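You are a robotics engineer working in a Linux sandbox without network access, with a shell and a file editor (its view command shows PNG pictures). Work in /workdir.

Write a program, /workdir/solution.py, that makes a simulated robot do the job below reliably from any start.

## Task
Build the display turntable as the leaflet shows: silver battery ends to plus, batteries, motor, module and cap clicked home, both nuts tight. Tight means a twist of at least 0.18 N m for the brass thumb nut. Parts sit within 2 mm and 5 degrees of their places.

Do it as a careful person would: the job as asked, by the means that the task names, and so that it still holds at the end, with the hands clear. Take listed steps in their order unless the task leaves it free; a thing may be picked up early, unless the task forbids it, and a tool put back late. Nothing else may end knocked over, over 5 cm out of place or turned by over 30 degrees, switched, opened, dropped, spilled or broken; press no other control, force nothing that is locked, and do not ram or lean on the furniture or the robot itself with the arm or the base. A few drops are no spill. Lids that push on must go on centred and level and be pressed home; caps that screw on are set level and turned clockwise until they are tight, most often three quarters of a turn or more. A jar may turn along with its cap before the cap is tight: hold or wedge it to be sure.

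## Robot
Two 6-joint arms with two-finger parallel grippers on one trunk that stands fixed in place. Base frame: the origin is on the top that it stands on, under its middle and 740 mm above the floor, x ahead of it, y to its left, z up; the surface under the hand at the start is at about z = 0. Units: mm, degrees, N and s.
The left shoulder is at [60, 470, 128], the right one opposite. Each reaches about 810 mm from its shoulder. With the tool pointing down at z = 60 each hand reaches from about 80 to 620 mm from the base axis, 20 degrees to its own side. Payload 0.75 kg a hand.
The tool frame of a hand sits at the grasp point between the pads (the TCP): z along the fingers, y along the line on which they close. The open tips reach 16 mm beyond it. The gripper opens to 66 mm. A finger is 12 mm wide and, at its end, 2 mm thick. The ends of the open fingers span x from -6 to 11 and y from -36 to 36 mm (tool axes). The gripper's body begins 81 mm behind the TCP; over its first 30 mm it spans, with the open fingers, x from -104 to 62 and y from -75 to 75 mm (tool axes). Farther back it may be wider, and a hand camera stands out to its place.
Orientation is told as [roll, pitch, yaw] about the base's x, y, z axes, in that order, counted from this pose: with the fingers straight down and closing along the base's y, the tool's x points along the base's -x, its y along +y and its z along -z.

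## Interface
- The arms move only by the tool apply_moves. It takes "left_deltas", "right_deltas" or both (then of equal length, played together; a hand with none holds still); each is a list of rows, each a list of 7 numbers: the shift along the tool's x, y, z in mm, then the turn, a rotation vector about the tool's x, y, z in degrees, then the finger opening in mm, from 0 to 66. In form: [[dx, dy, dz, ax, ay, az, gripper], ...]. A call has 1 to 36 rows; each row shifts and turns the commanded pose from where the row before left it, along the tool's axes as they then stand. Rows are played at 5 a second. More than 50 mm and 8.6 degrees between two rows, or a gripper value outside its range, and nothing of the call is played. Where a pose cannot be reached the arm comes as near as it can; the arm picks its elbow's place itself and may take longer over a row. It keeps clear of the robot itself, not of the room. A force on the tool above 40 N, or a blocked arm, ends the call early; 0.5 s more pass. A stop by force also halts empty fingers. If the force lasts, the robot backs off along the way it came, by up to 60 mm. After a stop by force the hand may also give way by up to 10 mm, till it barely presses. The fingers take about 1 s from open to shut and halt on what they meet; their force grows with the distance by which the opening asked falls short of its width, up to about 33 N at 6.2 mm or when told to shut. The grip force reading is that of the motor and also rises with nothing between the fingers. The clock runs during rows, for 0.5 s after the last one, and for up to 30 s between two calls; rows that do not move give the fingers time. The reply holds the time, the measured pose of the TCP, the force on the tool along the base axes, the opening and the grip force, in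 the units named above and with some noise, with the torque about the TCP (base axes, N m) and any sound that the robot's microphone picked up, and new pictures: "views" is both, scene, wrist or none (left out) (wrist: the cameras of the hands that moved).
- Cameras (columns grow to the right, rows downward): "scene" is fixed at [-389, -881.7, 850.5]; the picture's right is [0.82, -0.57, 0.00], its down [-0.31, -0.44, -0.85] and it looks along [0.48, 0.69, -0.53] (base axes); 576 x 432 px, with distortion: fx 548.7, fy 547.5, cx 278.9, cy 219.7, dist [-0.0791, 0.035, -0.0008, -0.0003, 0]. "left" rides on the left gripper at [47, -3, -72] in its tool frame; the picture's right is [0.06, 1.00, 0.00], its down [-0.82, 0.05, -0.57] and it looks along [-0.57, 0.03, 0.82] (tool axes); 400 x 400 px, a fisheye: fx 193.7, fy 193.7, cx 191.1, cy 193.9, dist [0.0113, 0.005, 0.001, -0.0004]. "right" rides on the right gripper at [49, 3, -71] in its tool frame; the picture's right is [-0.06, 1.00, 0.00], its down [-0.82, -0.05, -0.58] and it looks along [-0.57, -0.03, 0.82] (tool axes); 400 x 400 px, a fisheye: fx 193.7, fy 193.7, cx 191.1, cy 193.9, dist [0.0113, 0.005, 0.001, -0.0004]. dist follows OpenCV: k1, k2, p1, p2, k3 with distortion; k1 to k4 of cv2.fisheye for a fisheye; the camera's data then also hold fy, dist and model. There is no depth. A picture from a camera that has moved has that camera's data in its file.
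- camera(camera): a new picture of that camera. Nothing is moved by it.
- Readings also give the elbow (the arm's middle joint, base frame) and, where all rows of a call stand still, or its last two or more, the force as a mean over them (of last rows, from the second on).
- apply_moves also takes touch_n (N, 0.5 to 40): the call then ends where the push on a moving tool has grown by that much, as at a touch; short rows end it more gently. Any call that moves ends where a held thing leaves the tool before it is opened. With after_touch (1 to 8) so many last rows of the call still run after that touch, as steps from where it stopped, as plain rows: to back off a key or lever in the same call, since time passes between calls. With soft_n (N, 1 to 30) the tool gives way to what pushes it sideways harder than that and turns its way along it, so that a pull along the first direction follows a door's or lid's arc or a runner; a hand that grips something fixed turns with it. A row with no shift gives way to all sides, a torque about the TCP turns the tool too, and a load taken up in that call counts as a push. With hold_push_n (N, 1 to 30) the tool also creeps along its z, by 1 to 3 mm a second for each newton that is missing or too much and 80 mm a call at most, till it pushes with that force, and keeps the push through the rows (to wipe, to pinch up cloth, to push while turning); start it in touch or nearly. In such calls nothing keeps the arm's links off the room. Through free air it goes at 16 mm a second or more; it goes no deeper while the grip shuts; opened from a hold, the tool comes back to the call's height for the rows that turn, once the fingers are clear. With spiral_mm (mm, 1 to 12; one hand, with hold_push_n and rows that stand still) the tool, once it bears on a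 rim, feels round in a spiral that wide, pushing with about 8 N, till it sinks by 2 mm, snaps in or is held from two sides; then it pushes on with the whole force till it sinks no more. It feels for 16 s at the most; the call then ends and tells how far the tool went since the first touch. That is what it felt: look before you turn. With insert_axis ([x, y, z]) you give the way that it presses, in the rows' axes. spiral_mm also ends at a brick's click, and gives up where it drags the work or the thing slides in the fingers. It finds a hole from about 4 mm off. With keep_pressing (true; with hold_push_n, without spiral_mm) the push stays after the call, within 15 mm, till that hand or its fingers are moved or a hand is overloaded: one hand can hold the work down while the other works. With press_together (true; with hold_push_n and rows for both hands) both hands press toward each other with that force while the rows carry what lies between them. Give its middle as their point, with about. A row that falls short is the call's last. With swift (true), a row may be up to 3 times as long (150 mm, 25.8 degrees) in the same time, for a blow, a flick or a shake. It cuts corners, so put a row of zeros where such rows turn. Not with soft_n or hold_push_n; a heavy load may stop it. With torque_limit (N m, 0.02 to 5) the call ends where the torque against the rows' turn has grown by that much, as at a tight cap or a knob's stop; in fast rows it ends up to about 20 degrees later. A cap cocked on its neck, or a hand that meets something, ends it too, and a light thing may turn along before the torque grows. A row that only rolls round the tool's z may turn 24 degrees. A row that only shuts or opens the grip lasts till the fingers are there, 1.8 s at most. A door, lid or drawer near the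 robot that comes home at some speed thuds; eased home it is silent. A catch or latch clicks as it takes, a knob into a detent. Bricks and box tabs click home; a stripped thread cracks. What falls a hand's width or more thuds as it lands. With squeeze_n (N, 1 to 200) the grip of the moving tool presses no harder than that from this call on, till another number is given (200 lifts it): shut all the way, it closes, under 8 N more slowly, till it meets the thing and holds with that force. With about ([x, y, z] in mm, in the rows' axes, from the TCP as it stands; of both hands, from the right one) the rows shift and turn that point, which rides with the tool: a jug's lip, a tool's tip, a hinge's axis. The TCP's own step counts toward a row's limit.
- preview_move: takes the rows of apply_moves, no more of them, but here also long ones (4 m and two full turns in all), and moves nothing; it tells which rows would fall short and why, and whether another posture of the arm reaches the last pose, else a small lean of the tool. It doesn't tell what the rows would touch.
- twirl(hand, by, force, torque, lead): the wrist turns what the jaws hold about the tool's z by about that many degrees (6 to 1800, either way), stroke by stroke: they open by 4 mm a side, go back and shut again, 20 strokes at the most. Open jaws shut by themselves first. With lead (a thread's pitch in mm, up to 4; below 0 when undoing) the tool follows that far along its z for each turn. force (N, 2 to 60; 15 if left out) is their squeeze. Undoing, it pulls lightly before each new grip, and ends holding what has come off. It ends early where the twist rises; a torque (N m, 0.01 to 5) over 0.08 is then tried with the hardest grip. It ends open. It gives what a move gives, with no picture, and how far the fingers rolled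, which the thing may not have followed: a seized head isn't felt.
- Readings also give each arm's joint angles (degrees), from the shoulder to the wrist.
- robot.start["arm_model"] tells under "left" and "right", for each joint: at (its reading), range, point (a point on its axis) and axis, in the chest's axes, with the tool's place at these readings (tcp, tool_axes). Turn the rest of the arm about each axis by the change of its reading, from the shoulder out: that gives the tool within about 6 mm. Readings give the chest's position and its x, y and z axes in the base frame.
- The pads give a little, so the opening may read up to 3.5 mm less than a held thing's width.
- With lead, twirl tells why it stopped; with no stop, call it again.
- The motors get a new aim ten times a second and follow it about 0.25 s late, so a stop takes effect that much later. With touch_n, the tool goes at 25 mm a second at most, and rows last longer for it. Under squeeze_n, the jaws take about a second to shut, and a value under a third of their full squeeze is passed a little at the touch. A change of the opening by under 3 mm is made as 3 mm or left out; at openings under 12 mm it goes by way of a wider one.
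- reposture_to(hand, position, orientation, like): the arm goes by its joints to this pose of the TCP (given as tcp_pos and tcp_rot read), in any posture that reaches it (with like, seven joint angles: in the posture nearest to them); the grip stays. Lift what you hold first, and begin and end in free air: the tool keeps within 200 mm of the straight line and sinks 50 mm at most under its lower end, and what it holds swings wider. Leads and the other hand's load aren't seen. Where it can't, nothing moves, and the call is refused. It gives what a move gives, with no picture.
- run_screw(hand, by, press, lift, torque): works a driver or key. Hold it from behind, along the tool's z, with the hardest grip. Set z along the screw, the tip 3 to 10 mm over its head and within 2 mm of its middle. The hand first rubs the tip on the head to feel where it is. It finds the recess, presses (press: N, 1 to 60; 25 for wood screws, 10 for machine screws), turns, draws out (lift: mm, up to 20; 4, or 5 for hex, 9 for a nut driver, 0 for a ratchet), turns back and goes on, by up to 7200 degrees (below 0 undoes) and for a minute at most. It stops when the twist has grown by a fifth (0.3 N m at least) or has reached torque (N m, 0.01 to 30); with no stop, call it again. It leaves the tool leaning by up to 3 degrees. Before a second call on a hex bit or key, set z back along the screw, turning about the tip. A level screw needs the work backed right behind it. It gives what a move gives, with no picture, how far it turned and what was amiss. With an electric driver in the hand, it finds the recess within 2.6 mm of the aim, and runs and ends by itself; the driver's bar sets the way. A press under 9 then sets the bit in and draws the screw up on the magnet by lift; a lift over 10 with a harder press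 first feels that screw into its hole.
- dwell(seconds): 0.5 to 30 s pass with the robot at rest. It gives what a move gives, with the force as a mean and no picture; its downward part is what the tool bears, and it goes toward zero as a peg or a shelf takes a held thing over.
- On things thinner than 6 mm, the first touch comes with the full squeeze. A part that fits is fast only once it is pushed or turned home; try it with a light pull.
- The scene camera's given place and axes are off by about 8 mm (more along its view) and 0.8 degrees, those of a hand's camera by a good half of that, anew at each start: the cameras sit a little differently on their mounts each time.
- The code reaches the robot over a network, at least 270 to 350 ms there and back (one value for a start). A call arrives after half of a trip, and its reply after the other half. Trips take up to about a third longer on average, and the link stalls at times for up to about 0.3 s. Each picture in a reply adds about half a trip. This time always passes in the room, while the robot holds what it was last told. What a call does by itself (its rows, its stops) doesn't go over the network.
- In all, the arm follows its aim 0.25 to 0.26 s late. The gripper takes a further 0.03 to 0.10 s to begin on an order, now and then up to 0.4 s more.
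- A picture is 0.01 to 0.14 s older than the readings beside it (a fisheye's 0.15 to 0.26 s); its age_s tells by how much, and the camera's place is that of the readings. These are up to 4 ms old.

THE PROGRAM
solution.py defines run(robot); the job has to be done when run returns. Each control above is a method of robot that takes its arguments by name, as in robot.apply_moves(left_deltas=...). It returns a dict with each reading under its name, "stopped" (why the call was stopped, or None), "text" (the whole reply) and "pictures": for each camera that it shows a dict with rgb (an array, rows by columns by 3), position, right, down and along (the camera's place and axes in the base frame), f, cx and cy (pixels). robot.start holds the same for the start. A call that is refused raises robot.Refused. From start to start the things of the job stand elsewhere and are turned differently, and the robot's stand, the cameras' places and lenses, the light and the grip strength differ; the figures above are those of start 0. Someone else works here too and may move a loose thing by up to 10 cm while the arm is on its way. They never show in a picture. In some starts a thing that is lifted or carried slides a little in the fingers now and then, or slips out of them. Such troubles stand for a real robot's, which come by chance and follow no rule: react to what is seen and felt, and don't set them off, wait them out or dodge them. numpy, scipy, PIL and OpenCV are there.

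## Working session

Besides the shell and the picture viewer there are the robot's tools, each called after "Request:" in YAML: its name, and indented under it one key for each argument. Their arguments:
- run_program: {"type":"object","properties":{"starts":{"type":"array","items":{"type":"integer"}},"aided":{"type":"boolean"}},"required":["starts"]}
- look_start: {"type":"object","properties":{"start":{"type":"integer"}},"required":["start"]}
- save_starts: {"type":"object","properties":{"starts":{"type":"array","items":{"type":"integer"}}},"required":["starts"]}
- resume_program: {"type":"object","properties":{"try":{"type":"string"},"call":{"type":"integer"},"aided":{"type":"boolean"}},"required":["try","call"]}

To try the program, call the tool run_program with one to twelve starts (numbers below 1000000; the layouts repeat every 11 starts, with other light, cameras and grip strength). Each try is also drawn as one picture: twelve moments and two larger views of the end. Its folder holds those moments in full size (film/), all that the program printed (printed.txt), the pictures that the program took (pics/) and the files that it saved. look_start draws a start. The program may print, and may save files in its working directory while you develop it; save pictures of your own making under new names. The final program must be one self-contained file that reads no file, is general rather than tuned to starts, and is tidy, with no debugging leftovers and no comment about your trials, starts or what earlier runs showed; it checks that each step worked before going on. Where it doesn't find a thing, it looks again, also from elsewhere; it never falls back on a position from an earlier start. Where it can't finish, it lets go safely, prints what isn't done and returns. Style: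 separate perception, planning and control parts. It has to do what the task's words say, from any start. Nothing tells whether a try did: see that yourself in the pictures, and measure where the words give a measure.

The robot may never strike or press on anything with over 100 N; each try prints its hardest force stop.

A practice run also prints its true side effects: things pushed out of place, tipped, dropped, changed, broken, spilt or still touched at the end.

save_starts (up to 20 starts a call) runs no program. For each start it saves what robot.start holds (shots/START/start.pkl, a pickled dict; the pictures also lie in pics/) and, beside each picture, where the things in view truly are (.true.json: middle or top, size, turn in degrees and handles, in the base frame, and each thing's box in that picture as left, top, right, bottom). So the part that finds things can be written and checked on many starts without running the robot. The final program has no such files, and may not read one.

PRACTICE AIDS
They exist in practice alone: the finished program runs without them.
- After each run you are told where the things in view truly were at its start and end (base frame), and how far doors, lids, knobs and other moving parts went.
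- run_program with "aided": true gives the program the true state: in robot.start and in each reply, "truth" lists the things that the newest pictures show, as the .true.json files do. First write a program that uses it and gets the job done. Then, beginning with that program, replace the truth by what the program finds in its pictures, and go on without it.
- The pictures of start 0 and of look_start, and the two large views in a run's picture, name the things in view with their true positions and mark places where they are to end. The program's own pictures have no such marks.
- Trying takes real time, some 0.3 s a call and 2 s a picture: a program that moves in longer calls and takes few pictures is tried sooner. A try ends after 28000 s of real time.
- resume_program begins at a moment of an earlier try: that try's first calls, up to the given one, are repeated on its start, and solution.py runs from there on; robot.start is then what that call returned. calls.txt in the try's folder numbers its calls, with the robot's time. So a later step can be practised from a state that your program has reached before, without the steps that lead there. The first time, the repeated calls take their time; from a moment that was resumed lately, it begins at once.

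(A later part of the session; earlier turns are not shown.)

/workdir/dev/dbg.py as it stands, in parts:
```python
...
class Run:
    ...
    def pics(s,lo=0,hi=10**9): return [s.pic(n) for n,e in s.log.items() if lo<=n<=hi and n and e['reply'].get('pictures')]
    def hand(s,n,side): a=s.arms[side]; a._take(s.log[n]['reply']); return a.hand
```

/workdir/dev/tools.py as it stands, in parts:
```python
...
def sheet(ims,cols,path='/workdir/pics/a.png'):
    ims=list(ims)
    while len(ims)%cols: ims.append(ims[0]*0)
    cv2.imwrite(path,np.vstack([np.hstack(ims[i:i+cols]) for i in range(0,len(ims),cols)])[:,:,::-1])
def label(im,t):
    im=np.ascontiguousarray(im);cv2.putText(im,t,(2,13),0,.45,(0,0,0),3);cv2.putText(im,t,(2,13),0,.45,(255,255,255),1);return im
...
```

```bash
cd /workdir && cat src/50_control.py src/20_kit.py; cat dev/dbg.py dev/tools.py
```

```text
# =====================================================================================
# Control
# =====================================================================================

class Arm:
    """One arm with its hand. Poses are true ones, as far as the calibration knows them.

    The joints are springs with friction: each stays put while the motor's aim is within a dead
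    band. A turn of the aim also shakes the wrist a little, so the last of a way is made of shifts.
    """

    STIFFNESS = np.array([90.0, 250.0, 220.0, 45.0, 86.0, 20.0]) * RAD  # N m per degree
    BORNE = 5.5  # N: an upward force that is more than the joints' friction

    def __init__(self, robot, side):
        self.robot, self.side = robot, side
        self.chain = Chain(robot.start, side)
        self.heard = ""
        self._take(robot.start)
        self._forget_aim()
        self.load = self.held = None  # the kind of part in the hand, and its pose there
        self.opening = float(np.clip(self.width, 0, 66))
        mount = inverse(self.chain.forward(self.joints)) @ camera_pose(robot.start["pictures"][side])
        self.calibration = Calibration(self.chain, mount)

    # ---- state

    @property
    def hand(self):
        return self.calibration.hand(self.joints)

    def _take(self, reply):
        side = self.side
        rotation = Rotation.from_euler("xyz", reply[side + "_tcp_rot"], degrees=True).as_matrix()
        coarse = np.array(reply[side + "_joint angles"], float)[JOINTS]
        tool = self.chain.base @ pose(rotation @ POINTING_DOWN, reply[side + "_tcp_pos"])
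        self.joints = self.chain.refine(tool, coarse)
        self.width = reply[side + "_gripper_width"]
        self.force = np.array(reply.get(side + "_mean force") or reply[side + "_force"], float)
        self.torque = np.array(reply[side + "_torque"], float)
        self.heard += str(reply.get("heard") or "")
        self.reply = reply

    def _forget_aim(self):
        """After a stop the motors' aim is only known to be about where the arm is."""
        self.aim, self.knows_aim = self.chain.holding(self.joints), False

    def miss(self, goal, point):
        """The way from a point of the tool to where it would be at that pose."""
        return carry(goal, point) - carry(self.hand, point)

    @property
    def span(self):
        """The load's width between the jaws."""
        return self.load.span(inverse(self.held))

    def has_lost_load(self):
        return self.load is not None and self.width < 0.5 * self.span

    def check_hold(self):
        if self.has_lost_load():
            raise Trouble(f"the {self.load.name} has slipped out")

    def picture(self):
        return Picture(self.reply["pictures"][self.side], self.joints, self.width, self.calibration)

    def solve(self, frame, seed=None):
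        """The readings at which the hand truly is at that pose, or None if out of reach."""
        joints = self.chain.inverse(frame, None if seed is None else seed + self.calibration.zeros)
        if joints is None:
            return None
        joints = joints - self.calibration.zeros
        low, high = self.chain.limits.T
        return joints if ((joints > low + 3) & (joints < high - 3)).all() else None

    def jacobian(self, point):
        return self.chain.jacobian(self.joints + self.calibration.zeros, point)[0]

    # ---- calls to the robot

    def play(self, aims, opening=None, still=1, look=False):
        """Sends the motors' aim through these joint angles; returns a picture if asked to."""
        self.opening = self.opening if opening is None else float(np.clip(opening, 0, 66))
        steps, here, frame = [], self.aim, self.chain.forward(self.aim)
        for aim in aims:
            whole = gap(frame, self.chain.forward(aim))
            count = int(max(length(whole[:3]) / 44, length(whole[3:]) / 7.8, abs(aim - here).max() / 7.8)) + 1
            for joints in np.linspace(here, aim, count + 1)[1:]:
                step = gap(frame, self.chain.forward(joints))
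                steps.append(np.r_[step[:3].round(1), step[3:].round(2)])  # as the robot rounds them
                frame = frame @ nudge(steps[-1])
            here = aim
        self._send(steps + [np.zeros(6)] * still, self.chain.refine(frame, here), look)
        return self.picture() if look else None

    def roll(self, angle, rate=23.0, still=1, **options):
        """Turns the last joint alone, by at most `rate` degrees a row; clockwise is positive."""
        count = int(abs(angle) / rate) + 1
        stride = round(angle / count, 2)
        aim = self.chain.refine(self.chain.forward(self.aim) @ spin(count * stride),
                                self.aim + count * stride * self.chain.clockwise)
        self._send([np.r_[0, 0, 0, stride * Z]] * count + [np.zeros(6)] * still, aim, **options)

    def _send(self, steps, aim, look=False, **options):
        rows = [[*map(float, step), self.opening] for step in steps]
        for first in range(0, len(rows), 36):
            views = "wrist" if look and first + 36 >= len(rows) else "none"
            self._take(self.robot.apply_moves(
                **{self.side + "_deltas": rows[first:first + 36]}, views=views, **options))
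            if self.reply["stopped"] or "short" in self.reply["text"]:
                self._forget_aim()
                raise Stopped(f"the {self.side} arm stopped: {self.reply['stopped'] or 'out of reach'}")
        self.aim = aim

    def reposture(self, joints):
        """Goes to these joint angles in a way that leaves the motors' aim exactly known."""
        tool = inverse(self.chain.base) @ self.chain.forward(joints)
        angles = Rotation.from_matrix(tool[:3, :3] @ POINTING_DOWN).as_euler("xyz", degrees=True)
        self._take(self.robot.reposture_to(
            hand=self.side, position=tool[:3, 3].tolist(), orientation=angles.tolist(),
            like=np.insert(joints, 2, 0.0).tolist()))
        self.aim, self.knows_aim = np.array(joints), True

    def meets_own_body(self, frame):
        """Asks the robot whether a pose close to the arm's pedestal is barred."""
        inward = (self.chain.shoulder - frame[:3, 3]) * (X + Y)
        joints = self.solve(moved(frame, 4 * unit(inward))) if length(inward) < 235 else None
        if joints is None:
            return False
        row = [*map(float, gap(self.chain.forward(self.aim), self.chain.forward(joints))), 66.0]
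        return "no clear posture" in self.robot.preview_move(**{self.side + "_deltas": [row]})["text"]

    def set_opening(self, opening):
        self.play([], opening, still=2)

    def look(self):
        return self.play([], still=2, look=True)

    # ---- free moves

    def route(self, stops, stride=28.0):
        """Joint angles along a smooth way round the shoulder through these poses, or None."""
        way = [self.joints]
        for stop in stops:
            start, end = way[-1], self.solve(stop)
            if end is None:
                return None
            ends = [self.calibration.hand(q)[:3, 3] - self.chain.shoulder for q in (start, end)]
            polar = np.array([(length(v[:2]), heading(v) * RAD, v[2]) for v in ends])
            count = int(max(length(ends[1] - ends[0]) / stride, abs(end - start)[3:].max() / 6.5)) + 1
            for even in np.arange(1, count + 1) / count:
                share = even - 0.6 * np.sin(2 * np.pi * even) / (2 * np.pi) * (count > 3)
                radius, bearing, height = polar[0] + share * (polar[1] - polar[0])
                blend = start + share * (end - start)
                position = self.chain.shoulder + (radius * np.cos(bearing), radius * np.sin(bearing), height)
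                joints = self.solve(pose(self.calibration.hand(blend)[:3, :3], position), blend)
                way.append(blend if joints is None else joints)
        return way[1:]

    def follow(self, way, opening=None, look=False):
        return self.play([self.chain.holding(joints) for joints in way], opening, 3 if look else 1, look)

    def go(self, goal, opening=None, look=False, stride=28.0):
        way = self.route([goal], stride)
        if way is None:
            raise Trouble(f"the {self.side} arm cannot reach {goal[:3, 3].round()}")
        return self.follow(way, opening, look)

    def rise(self, height, look=False, way=Z):
        """Lifts the hand in a straight line, as far as the arm reaches."""
        start, zeros, joints, aims = self.hand, self.calibration.zeros, self.joints, []
        for up in np.linspace(0, height, int(height / 8) + 2)[1:]:
            higher = moved(start, up * way)
            if self.chain.stretch(higher) > 0.993:
                break
            joints = self.chain.refine(higher, joints + zeros) - zeros
            aims.append(self.chain.holding(joints, joints - self.joints))
        return self.play(aims, still=3 if look else 1, look=look)

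    # ---- fine moves

    def align(self, goal, point):
        """Turns all joints so that the hand, and above all a point of it, comes to a pose close by.

        They are left ready to go on downward.
        """
        twist = turn_of(goal[:3, :3] @ self.hand[:3, :3].T)
        motion = np.linalg.solve(self.jacobian(point), np.r_[self.miss(goal, point), twist])
        sinking = np.linalg.solve(self.jacobian(point), np.r_[-10 * Z, 0, 0, 0]) * (0, 1, 1, 0, 0, 0)
        self.play([self.chain.holding(self.joints + motion, way) for way in (motion, motion, sinking)])

    def glide(self, step, point):
        """Moves a point of the tool by a small step, without a turn of the aim.

        The waist's aim is taken across its dead band for that, or else to the middle of it.
        The straighter the arm is, the less of a step along it is made at once.
        """
        swing, command = self.jacobian(point)[:3, 0], self.chain.forward(self.aim)
        lead = (command - self.chain.forward(self.joints))[:3, 3] @ unit(swing)
        aside, radial = step @ unit(swing), np.cross(unit(swing), Z)
        most = 12 * (1 - self.chain.stretch(command))
        step = step + radial * (np.clip(step @ radial, -most, most) - step @ radial)
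        if abs(aside) < 0.25:
            slack = -lead - aside
        else:
            slack = np.sign(aside) * max(self.chain.WAIST_FRICTION * length(swing) - np.sign(aside) * lead, 0)
        self.play([self.chain.refine(moved(command, step + slack * unit(swing)), self.aim)])

    def descend(self, goal, point, height, steering=0.55, stride=2.5, way=Z):
        """Lets a point of the tool sink to some height over its place, unless something bears it.

        `steering` is the share of its error beside that way up that each step makes good.
        Returns the height that it is at.
        """
        miss, lag = self.miss(goal, point), 0.0
        while -miss[2] > height + 0.6 and "snap" not in self.heard:
            down = np.clip(-miss[2] - height, 1.2, stride)
            self.glide(steering * (miss - miss[2] * way) - down * way, point)
            before, miss = miss, self.miss(goal, point)
            shortfall = 0.4 * down - (miss - before)[2]
            lag = max(lag + shortfall, 0)
            log("     glide", -miss, turn_of(self.hand[:3, :3] @ goal[:3, :3].T), self.force, lag, self.heard)
            if lag > 3.4 or (shortfall > 0 and self.force[2] > self.BORNE):
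                break
        return -miss[2]

    def approach(self, goal, point, start, end, way=Z):
        """Lines the hand up at one height over a pose, and comes down to another."""
        self.heard = ""
        self.align(moved(goal, start * way), point)
        return self.descend(goal, point, end, way=way)

    def relax(self, opening=None):
        self.play([self.chain.holding(self.joints)], opening, still=1 if opening is None else 2)

    def bear_down(self, goal, point, force):
        """Has a point of the tool push straight down and give way sideways, turned as at that pose."""
        jacobian = self.jacobian(point)
        upright = np.linalg.solve(jacobian, np.r_[0, 0, 0, turn_of(goal[:3, :3] @ self.hand[:3, :3].T)])
        lead = jacobian[2] * -force / (1000 * RAD * self.STIFFNESS)
        sinking = np.linalg.solve(jacobian, np.r_[-Z, 0, 0, 0])
        self.play([self.chain.holding(self.joints + upright, sinking) + lead])

    def push(self, goal, point, limit):
        """Pushes down ever harder, till something clicks or it holds against that force."""
        force, stalled, height = 6.0, 0, -self.miss(goal, point)[2]
        while stalled < 2 and height > -4.5 and "snap" not in self.heard:
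            self.bear_down(goal, point, force)
            before, height = height, -self.miss(goal, point)[2]
            log("     push", force, -self.miss(goal, point), turn_of(self.hand[:3, :3] @ goal[:3, :3].T), self.force, self.heard)
            if before - height < 1.0:
                stalled += force >= limit
                force = min(force + 5, limit)
# =====================================================================================
# The kit: its parts, their places as the leaflet shows them, and the workplace
# =====================================================================================

BOARD_TOP = 10.0
BOARD_SIZE = np.array([300.0, 800.0])
DECK = 19.0
POST_TOP = 68.0
STUD_TOP = 83.0
STUDS = [(-58.0, 78.0), (58.0, -78.0)]
HOLDERS = [(18.0, 61.1), (-20.0, 61.1)]
SOCKET = (54.0, 19.8)
MOTOR_RING = (-36.2, -10.0)
SHAFTS = {"white": (-28.45, -40.05, 39.0), "yellow": (-1.0, -54.55, 44.0),
          "blue": (18.0, -30.0, 49.0), "red": (0.0, 0.0, 54.0)}
PIN_LENGTH = 16.0


def chassis_shape():
    paint = DECK + 0.15
    solids = [box((150.3, 190.4), 13, 18.2, edges="tsbo"),
              box((22.6, 36.3), paint, paint, SOCKET, "t"),
              box((18.6, 32.3), paint, paint, SOCKET, "t"),
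              rod(8.9, paint, paint, (SOCKET[0], SOCKET[1] - 8.1), "t"),
              rod(32, DECK, DECK + 8.3, MOTOR_RING, "")]
    for x, y in HOLDERS:
        solids += [box((8.7, 8.7), paint, paint, (x, 26.6), "t"),
                   box((12.8, 52), DECK, 22.6, (x, y), "")]
        solids += [box((14.6, 3), DECK, 35, (x, y + end), "tso") for end in (27.8, -27.8)]
        solids += [box((21, 6.3), DECK, 30.2, (x, y + end), "") for end in (18, -18)]
    for x, y, top in SHAFTS.values():
        solids += [rod(8.8, DECK, top, (x, y)), rod(4, top, top + PIN_LENGTH, (x, y), "")]
    for x, y in itertools.product((58, -58), (78, -78)):
        solids.append(rod(11.75, DECK, POST_TOP, (x, y), "ts"))
    solids += [rod(6, POST_TOP, STUD_TOP, at, "") for at in STUDS]
    return Shape(solids, spacing=2.5, swell=0.001)


CHASSIS = chassis_shape()

PLATE_TOP = POST_TOP + 4
SEATS = 51.3 * circle(12)[[3, 7, 11], :2]
PLATE_HOLES = [(78.0, 58.0), (-78.0, -58.0)]


def plate_shape():
    solids = [box((190, 150), 0, 3, edges="tbo", clear=True), rod(40, 3, 14.5, edges="tb"),
              rod(16, 14.5, 14.5, edges="t")]
    solids += [rod(19.6, 3, 6, at, "t") for at in SEATS] + [rod(14, 6, 6, at, "t") for at in SEATS]
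    return Shape(solids, spacing=2.5)


def ring(radius, height):
    return radius * circle(8) + height * Z


@dataclass(frozen=True, eq=False)
class Kind:
    """A kind of part. Its frame stands at the middle of its underside."""
    name: str
    shape: Shape
    spots: dict           # points of it by their paint; it is searched for by the first paint
    patch: float          # radius of the patch of that paint
    width: float          # between the jaws
    tips: float           # height of the fingertips when it is gripped
    guide: float          # height over its seat at which it meets what it goes on
    overhang: float = 0   # how much higher than that the shaft stands which it goes over
    length: float = 0     # along x, if it is long and so has only four sides to be gripped by
    symmetry: int = 24    # in so many turns it fits its seat
    crown: tuple = None   # where it is pressed, if it has to click home
    marks: Shape = None   # what shows more sharply between the jaws than its outline

    @property
    def paint(self):
        return next(iter(self.spots))

    @property
    def patch_middle(self):
        return np.mean(self.spots[self.paint], 0)

    @property
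    def clicks(self):
        return self.crown is not None

    @property
    def is_round(self):
        return self.symmetry > 1

    @property
    def grip_turns(self):
        return 4 if self.length else 24

    @property
    def radius(self):
        return np.linalg.norm(self.shape.skin[:, :2], axis=1).max()

    @property
    def is_large(self):
        return self.radius > 50

    @property
    def viewing_distance(self):
        return 120 if self.is_large else 70

    @property
    def height(self):
        return self.shape.skin[:, 2].max()

    def tolerates(self, error):
        """Whether it counts as seated if pictures show it off its seat by that six-vector."""
        across, along, angle = {"ball": (5, 5, 180), "nut": (3.5, 10, 15)}.get(self.name, (2.5, 3, 6))
        turned = tilt_of(nudge(error)) if self.is_round else length(error[3:])
        return abs(error[:2]).max() < across and abs(error[2]) < along and turned < angle

    def tipped(self, tilt, yaw):
        """Its pose on the ground with its middle over the origin, its side at that yaw tipped toward x."""
        frame = pitch(tilt) @ spin(-yaw) @ shift(0, 0, -self.height / 2)
        return moved(frame, -carry(frame, self.shape.skin)[:, 2].min() * Z)

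    def face(self, closing):
        """The normal of the faces on which jaws bear that close along about that direction of its frame."""
        return unit(closing * (abs(closing) == abs(closing).max() if self.length else X + Y))

    def span(self, grip):
        """Its width between the jaws of a hand at that pose in its frame."""
        return self.length if self.length and abs(grip[0, 1]) > 0.7 else self.width


def gear(paint, diameter, name):
    bore = rod(4.2, 14, 14, edges="t")
    shape = Shape([rod(diameter, 0, 3.8, edges="tbo"), rod(13, 3.8, 14, edges="t"), bore], grain=1.0)
    return Kind(name, shape, {paint: ring(16, 3.8)}, 24, 13, 5.5, PIN_LENGTH,
                marks=Shape([rod(13, 3.8, 14, edges=""), bore], spacing=0.6))


RED_SHAFT = [rod(13.6, 3.6, 31, edges="ts"), rod(11, 31, 48.7, edges=""), rod(5, 48.7, 58, edges="ts")]
SQUARE_SHAFT = Shape([box((8.8, 8.8), 31, 48.7, edges="ts"), RED_SHAFT[-1]])
SQUARE_HOLE = Shape([rod(34.3, 5, 16.5, edges=""), box((10.1, 10.1), 16.5, 16.5, edges="t")], spacing=0.6)

BATTERY = Kind(
    "battery", LaidShape(Shape([rod(14, -24.3, 8.8), rod(14, 8.8, 24.4, edges="ts")]), 7),
    {"green": [(-18, 0, 7), (-8, 0, 7), (2, 0, 7)], "pale": [(15, 0, 7), (19, 0, 7)]},
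    10, 14, 3.6, 8, length=49.5, symmetry=1, crown=(0, 0, 14))
MODULE = Kind(
    "module", Shape([box((31.7, 17.7), 0, 14.6), rod(9.9, 14.6, 17.5, (8, 0), "t")]),
    {"teal": [(x, y, 12) for x in (-10, -3) for y in (-4, 4)], "pale": [(8, 0, 17.5)]},
    13, 18, 4.5, 7, length=32, symmetry=1, crown=(-7, 0, 14.6))
MOTOR = Kind(
    "motor", Shape([rod(24.6, 0, 18), rod(14.2, 18, 25, edges="t")]),
    {"yellow": ring(3.5, 25), "pale": ring(10, 18)}, 7, 25, 12, 9, crown=(0, 0, 25))
WHITE = gear("pale", 47.8, "white gear")
YELLOW = gear("yellow", 47.5, "yellow gear")
BLUE = gear("blue", 49.35, "blue gear")
RED = Kind(
    "red gear", Shape([rod(56.6, 0, 3.6, edges="tbo"), *RED_SHAFT], grain=0.5),
    {"red": ring(19, 3.6)}, 28, 14, 15, PIN_LENGTH, marks=Shape(RED_SHAFT[1:], spacing=0.6))
PLATE = Kind(
    "top plate", plate_shape(), {"black": ring(14, 14.5)}, 20, 40, 4.5, 15,
    overhang=29, symmetry=1)
NUT = Kind(
    "nut", Shape([rod(25.5, 4.2, 13), rod(6.6, 13, 13, edges="t"), rod(14, 0, 4.2, edges="")]),
    {"yellow": ring(8, 13)}, 13, 26, 4.0, STUD_TOP - PLATE_TOP)
BALL = Kind(
    "ball", Shape([Solid("ball", 0, 0, 1.75, 12.25, (10.5, 10.5), "")]),
    {"pale": ring(2, 7)}, 5.5, 14, 3.8, 4)
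PLATTER = Kind(
    "platter", Shape([rod(139.7, 0, 5, edges="tbo"), rod(131.8, 5, 5, edges="t"),
                      rod(119.6, 5, 5, edges="t"), rod(34.3, 5, 16.5, edges="t"),
                      SQUARE_HOLE.solids[1]], spacing=2.0),
    {"black": ring(42, 5), "pale": ring(63, 5)}, 60, 34, 6.5, 18, overhang=9, symmetry=4)
CAP = Kind("cap", Shape([rod(21, 0, 13.5)]), {"pale": ring(5, 13.5)}, 11, 22, 4.0, 10,
           crown=(0, 0, 13.5))

PLATE_SEAT = shift(0, 0, PLATE_TOP - 3) @ spin(-90)
LEAFLET = [
    *((BATTERY, shift(x, y, 23.2) @ spin(-90)) for x, y in HOLDERS),
    (MODULE, shift(*SOCKET, DECK) @ spin(-90)),
    (MOTOR, shift(*MOTOR_RING, DECK)),
    *((kind, shift(x, y, top + 1))
      for kind, (x, y, top) in zip((WHITE, YELLOW, BLUE, RED), SHAFTS.values())),
    (PLATE, PLATE_SEAT),
    *((NUT, shift(x, y, PLATE_TOP)) for x, y in STUDS),
    *((BALL, PLATE_SEAT @ shift(x, y, 3)) for x, y in SEATS),
    (PLATTER, shift(0, 0, PLATE_TOP + 14)),
    (CAP, shift(0, 0, PLATE_TOP + 30.5)),
]
"""helpers for full runs: R=Run('029_start14'); R.pic(n) -> Picture of call n; R.w(step)"""
from tools import *
import glob,pickle,lib
KINDS={k.name:k for k,_ in LEAFLET}
class U(pickle.Unpickler):
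    def persistent_load(s,i): return None if i[0]=='robot' else getattr(lib,i[1]) if i[0]=='class' else KINDS[i[1]]
class Run:
    def __init__(s,run,lo=0,hi=10**9):
        s.dir=glob.glob(f'/workdir/runs/{run}*')[0]; s.log={}; s.notes=[]
        with open(s.dir+'/log.pkl','rb') as f:
            while True:
                try: e=pickle.load(f)
                except (EOFError,pickle.UnpicklingError): break
                if e["name"].startswith("note"): s.notes.append(e)
                elif lo<=e["n"]<=hi and e["reply"]: s.log[e["n"]]=e
                if e['n']>hi: break
        s.b=s.state(min(int(p.split('_')[-1][:-4]) for p in glob.glob(s.dir+'/state_*.pkl')))
        s.arms={a.side:a for a in s.b.crew.arms}
    def state(s,i): return U(open(f'{s.dir}/state_{i}.pkl','rb')).load()
    def w(s,i): return s.state(i).crew.workplace
    def pic(s,n):
        r=s.log[n]['reply']; side=[k for k in r['pictures'] if k in s.arms][0]; a=s.arms[side]; a._take(r); p=a.picture(); p.side=side; p.n=n; p.truth=r.get('truth'); return p
    def pics(s,lo=0,hi=10**9): return [s.pic(n) for n,e in s.log.items() if lo<=n<=hi and n and e['reply'].get('pictures')]
    def hand(s,n,side): a=s.arms[side]; a._take(s.log[n]['reply']); return a.hand
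from lib import *
import lib, rec, pickle, time
np.set_printoptions(precision=2,suppress=True,linewidth=200)
class Fake:
    def __init__(s,start): s.start=start
def pictures_of(log):
    """arms, [(side, Picture, entry)]"""
    arms={s:Arm(Fake(log[0]['reply']),s) for s in('left','right')};out=[]
    for e in log:
        r=e['reply']
        if not r or 'left_tcp_pos' not in r: continue
        for s,c in r['pictures'].items():
            if s in arms:
                a=arms[s];a._take(r);out.append((s,Picture(c,a.joints,a.width,a.calibration),e))
    return arms,out
def draw(p,items,k=3,crop=True,size=None,pad=25):
    im=cv2.resize(p.rgb,None,fx=k,fy=k,interpolation=cv2.INTER_CUBIC);U=[]
    for it,col in zip(items,[(255,0,255),(0,255,0),(0,255,255),(255,255,0)]*9):
        sh,fr=it[:2];c=visible_contour(sh,fr,p,it[2] if len(it)>2 else ());uv=p.project(carry(fr,c[0]));U.append(uv)
        for a in uv: cv2.circle(im,tuple(((a+.5)*k-.5).round().astype(int)),1 if k>4 else 0,col,-1)
    if crop and len(U[0]):
        m=(U[0].min(0)+U[0].max(0))/2*k;h=int((np.ptp(U[0],axis=0).max()/2+pad)*k)
        im=cv2.getRectSubPix(im,(2*h,2*h),(float(round(m[0]))+.5,float(round(m[1]))+.5))
    return cv2.resize(im,(size,size),interpolation=cv2.INTER_AREA) if size else im
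def sheet(ims,cols,path='/workdir/pics/a.png'):
    ims=list(ims)
    while len(ims)%cols: ims.append(ims[0]*0)
    cv2.imwrite(path,np.vstack([np.hstack(ims[i:i+cols]) for i in range(0,len(ims),cols)])[:,:,::-1])
def label(im,t):
    im=np.ascontiguousarray(im);cv2.putText(im,t,(2,13),0,.45,(0,0,0),3);cv2.putText(im,t,(2,13),0,.45,(255,255,255),1);return im
def calibrated(run):
    """arms, pictures with the note of their call; calibration redone from 'calib' pictures"""
    import os
    log=rec.read(run);arms,P=pictures_of(log)
    notes={e['n']:e for e in log if e['name'].startswith('note')}
    cache=f'/workdir/dev/cal_{run}.pkl'
    if os.path.exists(cache): vals=pickle.load(open(cache,'rb'))
    else:
        vals={}
        for side,a in arms.items():
            c=a.calibration;ps=[(p,e) for s,p,e in P if s==side]
            f=find_fingers(ps[0][0]);c.add_fingers(ps[0][0],f);c.solve()
            for p,e in ps:
                if notes.get(e['n'],{}).get('name')!='note:calib': continue
                p.locate(c)
                f=(c.chassis_views and search_chassis(p,[c.chassis])) or search_chassis(p,chassis_guesses(p))
                if f: c.add_chassis(p,f);c.solve()
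            vals[side]=c.values
        pickle.dump(vals,open(cache,'wb'))
    out=[]
    for s,a in arms.items(): a.calibration.adopt(vals[s])
    for s,p,e in P:
        p.locate(arms[s].calibration);p.side=s;p.n=e['n'];n=notes.get(e['n'],{})
        p.tag=n.get('name','note:')[5:];p.thing=n.get('args',{}).get('thing');p.truth=e['reply'].get('truth');out.append(p)
    return arms,out
def crop(p,point,mm,size):
    uv=p.project(np.array(point,float));h=mm/length(p.eye-point)*p.focal[0]
    k=size/(2*h);M=np.array([[k,0,size/2-k*uv[0]],[0,k,size/2-k*uv[1]]])
    return cv2.warpAffine(p.rgb,M,(size,size),flags=cv2.INTER_CUBIC)
def uncache(ps):
    for p in ps:
        p._slopes={}
        for k in('light','tone','paints'): p.__dict__.pop(k,None)
def ground_view(p,centre,size,height,scale):
    pts,px=p.plan(centre,size,height,scale); return cv2.remap(p.rgb,px,None,cv2.INTER_LINEAR),px,pts
def finger_mask(p): return p.clear
```

```bash
cd /workdir/dev && cat > t100.py <<'EOF'
from dbg import *
R=Run('038_start43',158,240)
P=R.pics(158,240)
print([p.n for p in P])
for p in P:
    print(p.n,[(t['centre'],t['tilt']) for t in p.truth if 'motor' in t['name']], p.hand[:3,3])
sheet([label(p.rgb.copy(),str(p.n)) for p in P][:12],4)
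EOF
python3 t100.py
```

```text
[158, 159, 160, 161, 171, 173, 174, 175, 211, 212, 232, 233, 234, 235, 237, 238, 239]
158 [([309.0, 154.0, 22.0], 0)] [369.69 -18.1  103.47]
159 [([309.0, 154.0, 22.0], 0)] [302.78 149.45 109.7 ]
160 [([309.0, 154.0, 22.0], 0)] [305.67 142.61  94.02]
161 [([309.0, 154.0, 22.0], 0)] [304.08 150.64  81.99]
171 [([309.0, 154.0, 22.0], 0)] [305.75 152.74  37.39]
173 [([309.0, 154.0, 22.0], 0)] [305.85 153.04  36.89]
174 [([309.0, 153.0, 52.0], 0)] [306.57 152.71  66.41]
175 [([279.0, -52.0, 78.0], 3)] [275.18 -52.13  92.91]
211 [([47.0, -43.0, 13.0], 90)] [269.13 -43.41 109.21]
212 [([47.0, -43.0, 13.0], 90)] [269.66 -54.44 111.56]
232 [([47.0, -43.0, 13.0], 90)] [267.44 -44.52 110.02]
233 [([47.0, -43.0, 13.0], 90)] [265.15 -49.99 107.08]
234 [([47.0, -43.0, 13.0], 90)] [266.14 -43.4  106.13]
235 [([47.0, -43.0, 13.0], 90)] [273.65 -55.16 109.97]
237 [([47.0, -43.0, 13.0], 90)] [267.43 -48.43 149.35]
238 [([47.0, -43.0, 13.0], 90)] [267.29 -57.47 142.8 ]
239 [([47.0, -43.0, 13.0], 90)] [280.75 -54.07 148.84]
```

View /workdir/pics/a.png

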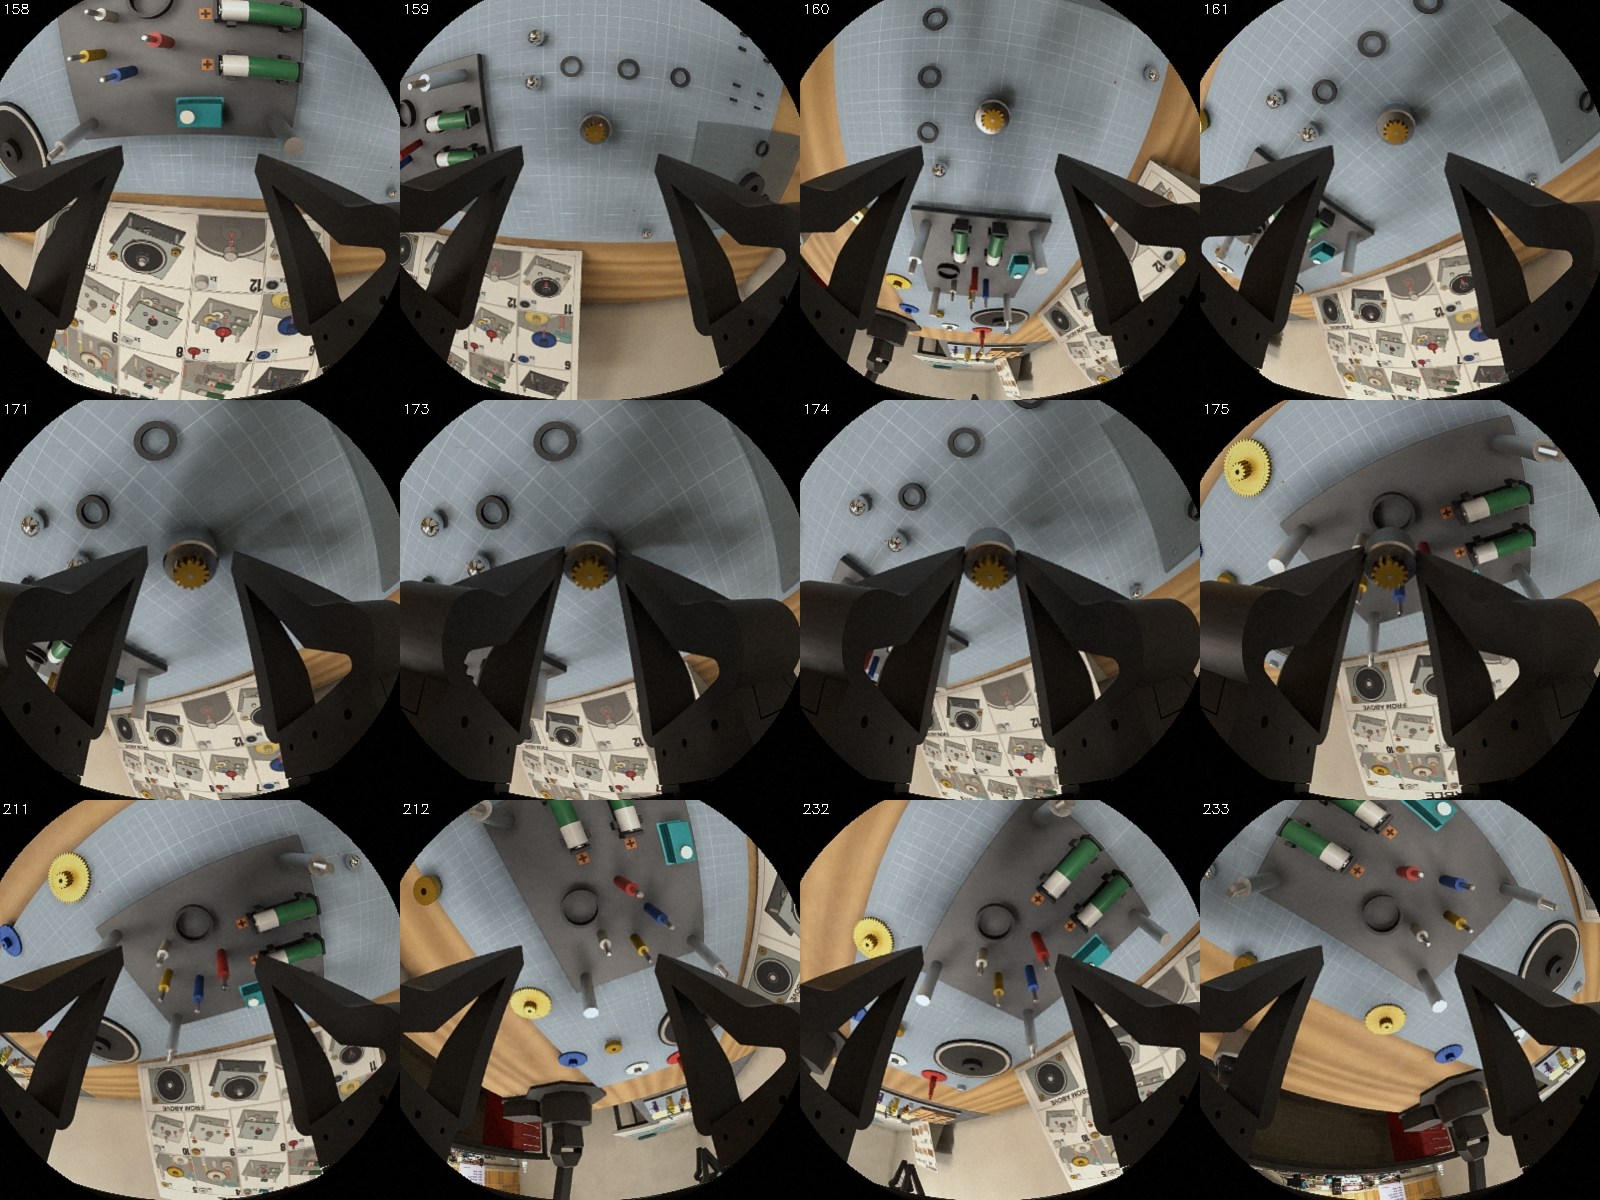

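```bash
cd /workdir && cat src/40_planning.py src/15_chain.py
```

```text
# =====================================================================================
# Planning
# =====================================================================================

PAD = Fingers.PAD
LEANS = (0, 7, -7, 14, -14, 21, -21, 28, -28, 36, -36, 45, -45, 55, -55)
HAND_BODY = np.array([(x, y, -78.0) for x in np.linspace(-104, 66, 11) for y in np.linspace(-75, 75, 9)]
                     + [(x, y, z) for x in (-104, 80) for y in (-75, 0, 75) for z in (-115, -170)]
                     + [(x, y, -62.0) for x in (35, 50, 65) for y in (-18, 0, 18)])
# Small turns of the hand about its pads, which a part follows as the jaws close.
SKEWS = [shift(*PAD) @ pose(turn((x, 0, z))) @ shift(*-PAD)
         for x, z in itertools.product((0, 15, -15), repeat=2)][1:]
RELAY_COST = 5.0


@lru_cache
def hand_points(opening):
    """Points on the hand, and the room that each needs."""
    points = np.vstack([Fingers(opening).surface(), HAND_BODY])
    return points, np.clip(1.0 + 0.07 * (Fingers.TIP_Z - points[:, 2]), 1.0, 8.0)


def hand_clearance(workplace, hand, opening, but=None):
    points, room = hand_points(round(opening))
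    return float((workplace.distance(carry(hand, points), but) - room).min())


def widest_opening(workplace, hand, width, margins, but=None):
    """A part's width with the first of these margins that leaves the fingers clear."""
    openings = [min(width + margin, 66) for margin in margins]
    return next((opening for opening in openings if hand_clearance(workplace, hand, opening, but) > 2.5),
                openings[-1])


def elbow_room(workplace, arm, joints):
    return workplace.from_wall(arm.chain.elbow_corners(joints)).min() - 14


def posture(workplace, arm, hand):
    """The joint angles for a pose, or None if it is out of reach or the elbow has no room."""
    joints = arm.solve(hand)
    return joints if joints is not None and elbow_room(workplace, arm, joints) > 0 else None


def outward(arm, point):
    return unit((point - arm.chain.shoulder) * (X + Y))


def roll_of(arm, hand):
    """How far a hand is turned from the arm's own direction."""
    return wrap(heading(np.cross(hand[:3, 1], Z)) - heading(outward(arm, hand[:3, 3])))


def aimed(arm, point, offset, roll, lean=(0, 0, 0)):
    """The pose of a hand that points down, rolled and leant, with a point at that offset from it."""
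    rotation = turn(lean) @ turn(Z * (heading(outward(arm, point)) + roll)) @ POINTING_DOWN
    return pose(rotation, point - rotation @ offset)


def swerve(workplace, point, berth):
    """The level step that takes a point so far from the robot's mast and pedestals, and the wall."""
    step = -max(berth + 40 - workplace.from_wall(point), 0) * Y
    for shape, frame in ROBOT_BODY:
        offset = (point - frame[:3, 3]) * (X + Y)
        step = step + max(berth + shape.skin[:, 0].max() - length(offset), 0) * unit(offset + 60 * X)
    return step


def rest_pose(arm):
    return pose(POINTING_DOWN, arm.chain.shoulder + (280, -30 * np.sign(arm.chain.shoulder[1]), 92))


def viewpoint(workplace, arm, point, offset, roll, lean=(0, 0, 0)):
    """A clear pose that is as near as can be to the aimed one, or None."""
    changes = itertools.product((0, 8, -8, 16, -16, 24, -24, 32, 40), (0, 30, -30), (0, 25, 50))
    for tip, swing, back in sorted(changes, key=lambda c: abs(c[0]) + 0.5 * abs(c[1]) + 0.6 * c[2]):
        hand = aimed(arm, point, offset + back * Z, roll + swing, lean + tip * np.cross(outward(arm, point), Z))
        if (arm.chain.stretch(hand) < 0.97 and hand_clearance(workplace, hand, 66) > 10
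                and posture(workplace, arm, hand) is not None and not arm.meets_own_body(hand)):
            return hand
    return None


def survey_points(workplace, stagger):
    """Points of the bench to look at, in rows across the mat."""
    points = []
    for row, y in enumerate(np.arange(-400, 560, 180) + 90 * stagger):
        xs = np.array([-170, -10, 140]) + 45 * stagger
        points += [carry(workplace.mat, (x, y, BOARD_TOP)) for x in xs[::(-1) ** row]
                   if abs(y) > 130 or x < -80]
    return points


def grip_of(kind, yaw, lean):
    """The hand's pose in a part's frame."""
    height = kind.tips + 7 * abs(np.sin(lean * RAD)) + (Fingers.TIP_Z - PAD[2]) * np.cos(lean * RAD)
    height += (0.4 * kind.height - height) * ramp(abs(lean), 100, 130)
    return spin(yaw) @ shift(0, 0, height) @ pitch(lean) @ pose(POINTING_DOWN) @ shift(*-PAD)


def way_out(part, grip):
    """The way up along the faces by which a part is gripped, for each mm of height."""
    normal = part.pose[:3, :3] @ part.kind.face(grip[:3, 1])
    return (Z - normal[2] * normal) / (1 - normal[2] ** 2)


def strain(arm, hand):
    """A quick measure of how awkward a pose is for an arm."""
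    stretch = arm.chain.stretch(moved(hand, 20 * Z))
    if stretch > 0.988:
        return np.inf
    roll = roll_of(arm, hand)
    return ((max(stretch - 0.89, 0) / 0.05) ** 2 + (angle_between(hand[:3, 2], -Z) / 16) ** 2
            + (roll / 150) ** 2 + (max(abs(roll) - 140, 0) / 15) ** 2)


def crowding(workplace, arm, hand, opening, but=None, slack=0.0):
    """A measure of how near the hand comes to other things; infinite if it cannot be there."""
    raised, clearance = moved(hand, 20 * Z), hand_clearance(workplace, hand, opening, but)
    joints = posture(workplace, arm, raised) if clearance > -slack else None
    if (joints is None or arm.solve(hand) is None
            or any(arm.meets_own_body(moved(hand, up * Z)) for up in (0, 22, 45))):
        return np.inf
    rooms = np.array([clearance / 2, hand_clearance(workplace, raised, opening, but) / 12,
                      elbow_room(workplace, arm, joints) / 25])
    mishaps = sum(abs(gap(hand, other)).max() < 12 for other in workplace.mishaps)
    return np.maximum(1 - rooms, 0) ** 2 @ (3, 6, 6) + 2 * mishaps


def easiest(workplace, arm, hands, opening, but=None, slack=0.0):
    """The cost of the best of these poses of the hand, and that pose or None."""
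    best = np.inf, None
    for cost, hand in sorted(((strain(arm, hand), hand) for hand in hands), key=lambda item: item[0]):
        if cost >= best[0]:
            break
        cost += crowding(workplace, arm, hand, opening, but, slack)
        if cost < best[0]:
            best = cost, hand
    return best


def turns_of(target, symmetry):
    return [target @ spin(k * 360 / symmetry) for k in range(symmetry)]


@dataclass
class Carry:
    """A way to take a part somewhere: to its seat or, for another grip, to one of some stopovers."""
    cost: float = np.inf
    grip: np.ndarray = None
    stopovers: list = None


def grip_groups(kind, symmetry):
    """Leans with their grips, in groups that a target with that symmetry does not tell apart."""
    yaws = np.arange(kind.grip_turns) * 360 / kind.grip_turns
    count = len(yaws) if kind.length else len(yaws) // symmetry
    return [(lean, [grip_of(kind, yaw, lean) for yaw in yaws[first::count]])
            for lean in LEANS for first in range(count)]


def plan_carry(workplace, arm, part, targets, bound=np.inf, but=None, groups=None):
    """The grip with which an arm best takes a part to one of these poses."""
    kind, best, but = part.kind, Carry(bound), but or part
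    options = []
    for lean, grips in groups or grip_groups(kind, len(targets)):
        takes, puts = [part.pose @ grip for grip in grips], [target @ grips[0] for target in targets]
        width, putting = kind.span(grips[0]), min(strain(arm, hand) for hand in puts)
        for skewed in (False, True) if len(grips) == 1 and not groups else (False,):
            hands = [takes[0] @ skew for skew in SKEWS] if skewed else takes
            oddness = (lean / 20) ** 2 + 2 * (width > kind.width) + 4 * skewed
            options.append((oddness + putting + min(strain(arm, hand) for hand in hands), oddness, width, hands, puts))
    for least, oddness, width, takes, puts in sorted(options, key=lambda option: option[0]):
        if least >= best.cost:
            break
        taking, hand = easiest(workplace, arm, takes, width + 9, but)
        if taking < best.cost:
            cost = oddness + taking + easiest(workplace, arm, puts, width + 6, but)[0]
            if cost < best.cost:
                best = Carry(cost, inverse(part.pose) @ hand)
    return best if best.grip is not None else Carry()


def free_spots(workplace, part, arms):
    """Level places before the robot with room for a part; those that suit these arms come first."""
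    radius, spots = max(part.kind.radius, 16), []
    disc = np.vstack([share * radius * circle(16) for share in (0.3, 0.65, 1)])
    for x, y in itertools.product(np.arange(115, 480, 12), np.arange(-300, 301, 15)):
        floors = workplace.floor((x, y, 0) + (radius + 6) * circle(16))
        spot = np.array([x, y, floors[0]])
        cost = sum(strain(arm, aimed(arm, spot, 20 * Z, 0)) for arm in arms) + (y / 400) ** 2
        if np.ptp(floors) == 0 and cost < np.inf and workplace.could_lie_at(spot + radius * X):
            room = workplace.room(spot + disc + 6 * Z, part).min()
            if room > 7:
                spots.append((cost + 3 * (1 - room / 40) ** 2 + (length(swerve(workplace, spot, 135)) / 55) ** 2, spot))
    chosen = []
    for _, spot in sorted(spots, key=lambda item: item[0]):
        if all(length(spot - other) > 30 for other in chosen):
            chosen.append(spot)
    return [shift(*spot) for spot in chosen]


def plan_righting(workplace, arm, part):
    """How a part that has tumbled is tipped onto its foot, or else laid where that can be done."""
    best, kind, spots = Carry(), part.kind, free_spots(workplace, part, [arm])[:3]
    for yaw in np.arange(kind.grip_turns) * 360 / kind.grip_turns:
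        x_up, y_up, z_up = (part.pose @ spin(yaw))[2, :3]
        if abs(y_up) > 0.3 or x_up > 0.3:
            continue
        tilt = heading((z_up, -x_up)) % 360
        groups = [(lean / 2, [grip_of(kind, yaw + side, wrap(sign * (lean - tilt)))])
                  for lean in LEANS for side, sign in ((0, 1), (180, -1))]
        for spot in spots:
            facing = spot @ spin(heading(-outward(arm, spot[:3, 3])))
            standing = [turned @ kind.tipped(26, yaw) for turned in turns_of(spot, 24)]
            lying, inverted = ([facing @ spin(aside) @ kind.tipped(angle, yaw) for aside in (0, 30, -30)]
                               for angle in (np.clip(tilt, 90, 102), 180))
            for detour, targets in ((0, standing), (3 * RELAY_COST, lying), (10 * RELAY_COST, inverted)):
                way = plan_carry(workplace, arm, part, targets, best.cost - detour, groups=groups)
                if way.grip is not None:
                    best = Carry(way.cost + detour, way.grip, targets)
    return best


def plan_delivery(workplace, arm, arms, part, targets):
    """How an arm best starts a part on its way to one of these poses, straight or by way of a stopover."""
    if part.has_tumbled:
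        return plan_righting(workplace, arm, part)
    best = plan_carry(workplace, arm, part, targets)
    for second in arms:
        for spot in free_spots(workplace, part, {arm, second})[:3] if best.cost > RELAY_COST + 1 else ():
            bound = best.cost - RELAY_COST
            last = plan_carry(workplace, second, Part(part.kind, spot), targets, bound, part)
            if last.cost < bound:
                stopovers = turns_of(spot, 24)
                first = plan_carry(workplace, arm, part, stopovers, bound - last.cost)
                if first.cost < np.inf:
                    best = Carry(first.cost + last.cost + RELAY_COST, first.grip, stopovers)
    return best


def within_reach(workplace, arm, hand):
    """That pose, or else one that the arm can take: nearer, farther from the shoulder, or less leant."""
    away = outward(arm, hand[:3, 3])
    for _ in range(60):
        joints = arm.solve(hand)
        if arm.chain.stretch(hand) > 0.985:
            hand = moved(hand, -4 * away)
        elif joints is None and arm.chain.stretch(hand) > 0.6:
            hand = pose(turn_between(hand[:3, 2], hand[:3, 2] - 0.15 * Z) @ hand[:3, :3], hand[:3, 3])
        elif joints is None or elbow_room(workplace, arm, joints) < 8:
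            hand = moved(hand, 8 * away)
        else:
            break
    return hand


def loaded_clearance(workplace, arm, hand, opening):
    """How clear of everything a hand and what it holds would be at that pose."""
    if arm.load is None:
        return hand_clearance(workplace, hand, opening)
    skin = carry(hand @ arm.held, arm.load.shape.skin)
    return min(hand_clearance(workplace, hand, arm.width), workplace.distance(skin).min())


def detours(workplace, arm, ends):
    """Lists of stops from one pose to another: ever higher, then also ever wider of the robot."""
    low, high = sorted(end[2, 3] for end in ends)
    for berth, height in itertools.product((0, 145, 200), np.arange(low, high + 170, 20)):
        legs = []
        for end in ends:
            up, aside = max(height - end[2, 3], 0) * Z, swerve(workplace, end[:3, 3], berth)
            steps = [up] * int(up[2] > 3) + [up + aside] * int(aside.any())
            legs.append([within_reach(workplace, arm, moved(end, step)) for step in steps])
        yield legs[0] + legs[1][::-1] + [ends[1]]


def plan_travel(workplace, arm, goal, opening):
    """Joint angles along the first way to a pose that keeps the hand and its load clear.

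    Away from its ends a way should have 22 mm of room. The share of that which it has is its ease.
    """
    ends = (arm.hand, goal)
    at_ends = min(loaded_clearance(workplace, arm, end, opening) for end in ends) - 1
    least, best = min(at_ends - 4, 0), (0.15, None)
    for way in filter(None, map(arm.route, detours(workplace, arm, ends))):
        ease = 1.0
        for joints in way:
            hand = arm.calibration.hand(joints)
            aside = min(length((hand - end)[:2, 3]) + length(gap(hand, end)[3:]) for end in ends)
            wanted, room = min(at_ends + 0.5 * aside, 22), loaded_clearance(workplace, arm, hand, opening)
            ease = min(ease, (room - least) / (wanted - least), 1.3 + elbow_room(workplace, arm, joints) / 8)
            if ease < best[0]:
                break
        if ease == 1:
            return way
        best = max(best, (ease, way), key=lambda item: item[0])
    log("  tight travel", 100 * best[0], ends[0][:3, 3], goal[:3, 3], min(elbow_room(workplace, arm, q) for q in best[1] or [arm.joints]), min(loaded_clearance(workplace, arm, arm.calibration.hand(q), opening) for q in best[1] or [arm.joints]), at_ends)
    if best[1] is None:
        raise Trouble(f"the {arm.side} arm finds no clear way to {goal[:3, 3].round()}")
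    return best[1]
JOINTS = [0, 1, 3, 4, 5, 6]


class Chain:
    """An arm's kinematics."""

    WAIST_FRICTION = 0.23  # degrees

    def __init__(self, start, side):
        model = start["arm_model"][side]
        chest = np.array(start["chest position"], float)
        self.rest = np.array(model["at"], float)[JOINTS]
        self.limits = np.array(model["range"], float)[JOINTS]
        self.points = np.array(model["point"], float)[JOINTS] + chest
        self.axes = unit(np.array(model["axis"], float)[JOINTS])
        self.tool = pose(Rotation.from_matrix(np.array(model["tool_axes"]).T).as_matrix(),
                         np.array(model["tcp"]) + chest)
        self.base = np.eye(4)
        self.clockwise = np.eye(6)[5] * np.sign(self.axes[5] @ self.tool[:3, 2])
        self.wrist = carry(inverse(self.tool), self.points[4])
        self.span = length(self.points[2] - self.shoulder) + length(self.points[4] - self.points[2])

    @property
    def shoulder(self):
        return self.points[1]

    def relocate(self, change):
        """Corrects where the arm stands."""
        self.base, self.tool = change @ self.base, change @ self.tool
        self.points, self.axes = carry(change, self.points), self.axes @ change[:3, :3].T

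    def links(self, joints):
        """The joints' axes and points, and the tool's pose."""
        rotation, offset = np.eye(3), np.zeros(3)
        axes, points = np.empty((6, 3)), np.empty((6, 3))
        for k in range(6):
            axes[k], points[k] = rotation @ self.axes[k], rotation @ self.points[k] + offset
            rotation = rotation @ turn(self.axes[k] * (joints[k] - self.rest[k]))
            offset = points[k] - rotation @ self.points[k]
        return axes, points, pose(rotation, offset) @ self.tool

    def forward(self, joints):
        return self.links(joints)[2]

    def jacobian(self, joints, point=(0, 0, 0)):
        """Shift of a point of the tool, and the tool's turn, per degree of each joint."""
        axes, points, tool = self.links(joints)
        return np.vstack([np.cross(axes, carry(tool, point) - points).T * RAD, axes.T]), tool

    def elbow_corners(self, joints):
        """The outer corners of the bent upper arm."""
        axes, points, _ = self.links(joints)
        upward = turn(axes[1] * -12.2) @ unit(points[2] - points[1])
        return points[1] + 317 * upward + np.outer((70, -70), axes[1])

    def stretch(self, frame):
        """The share of its full length that the arm needs for that pose."""
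        return length(carry(frame, self.wrist) - self.shoulder) / self.span

    def inverse(self, frame, seed=None):
        """Joint angles for a pose, or None if it is out of reach."""
        if self.stretch(frame) > 0.998:
            return None
        joints = self._seed(frame) if seed is None else np.array(seed, float)
        for _ in range(25):
            jacobian, tool = self.jacobian(joints)
            error = np.r_[frame[:3, 3] - tool[:3, 3], turn_of(frame[:3, :3] @ tool[:3, :3].T)]
            if abs(error).max() < 2e-3:
                joints[5] = wrap(joints[5]) if seed is None else joints[5]
                return joints
            step = np.linalg.lstsq(jacobian, error, rcond=None)[0]
            joints = joints + step * min(1.0, 25 / abs(step).max())
        return None

    def refine(self, frame, joints):
        """Joint angles for a pose that these ones nearly give."""
        exact = self.inverse(frame, joints)
        return joints if exact is None else exact

    def dead_band(self, joints):
        """How far the motors' aims lead joints that rest: the middle of that band, and half its width."""
        axes, points, _ = self.links(joints)
        elbow, wrist = np.cross(points[[2, 4]] - self.shoulder, -Z) @ axes[1]
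        return (np.array([0, -wrist / 400, (elbow - wrist) / 450, 0, 0, 0]),
                np.array([self.WAIST_FRICTION, 0.11 + wrist / 830, 0.36, 0, 0, 0.18]))

    def holding(self, joints, motion=0.0):
        """The motors' aim that holds these joint angles, or brings the joints there by that motion."""
        sag, friction = self.dead_band(joints)
        return joints + sag + friction * np.clip(motion / 0.1, -1, 1)

    def _seed(self, frame):
        bearing = heading(carry(frame, self.wrist) - self.shoulder)
        joints = np.array([bearing * self.axes[0, 2], 15.0, 85.0, 0.0, 80.0, 0.0])
        axes, _, tool = self.links(joints)
        level = turn_between(frame[:3, 2], tool[:3, 2]) @ frame[:3, 0]
        joints[5] = np.arctan2(np.cross(tool[:3, 0], level) @ axes[5], tool[:3, 0] @ level) / RAD
        return joints
```

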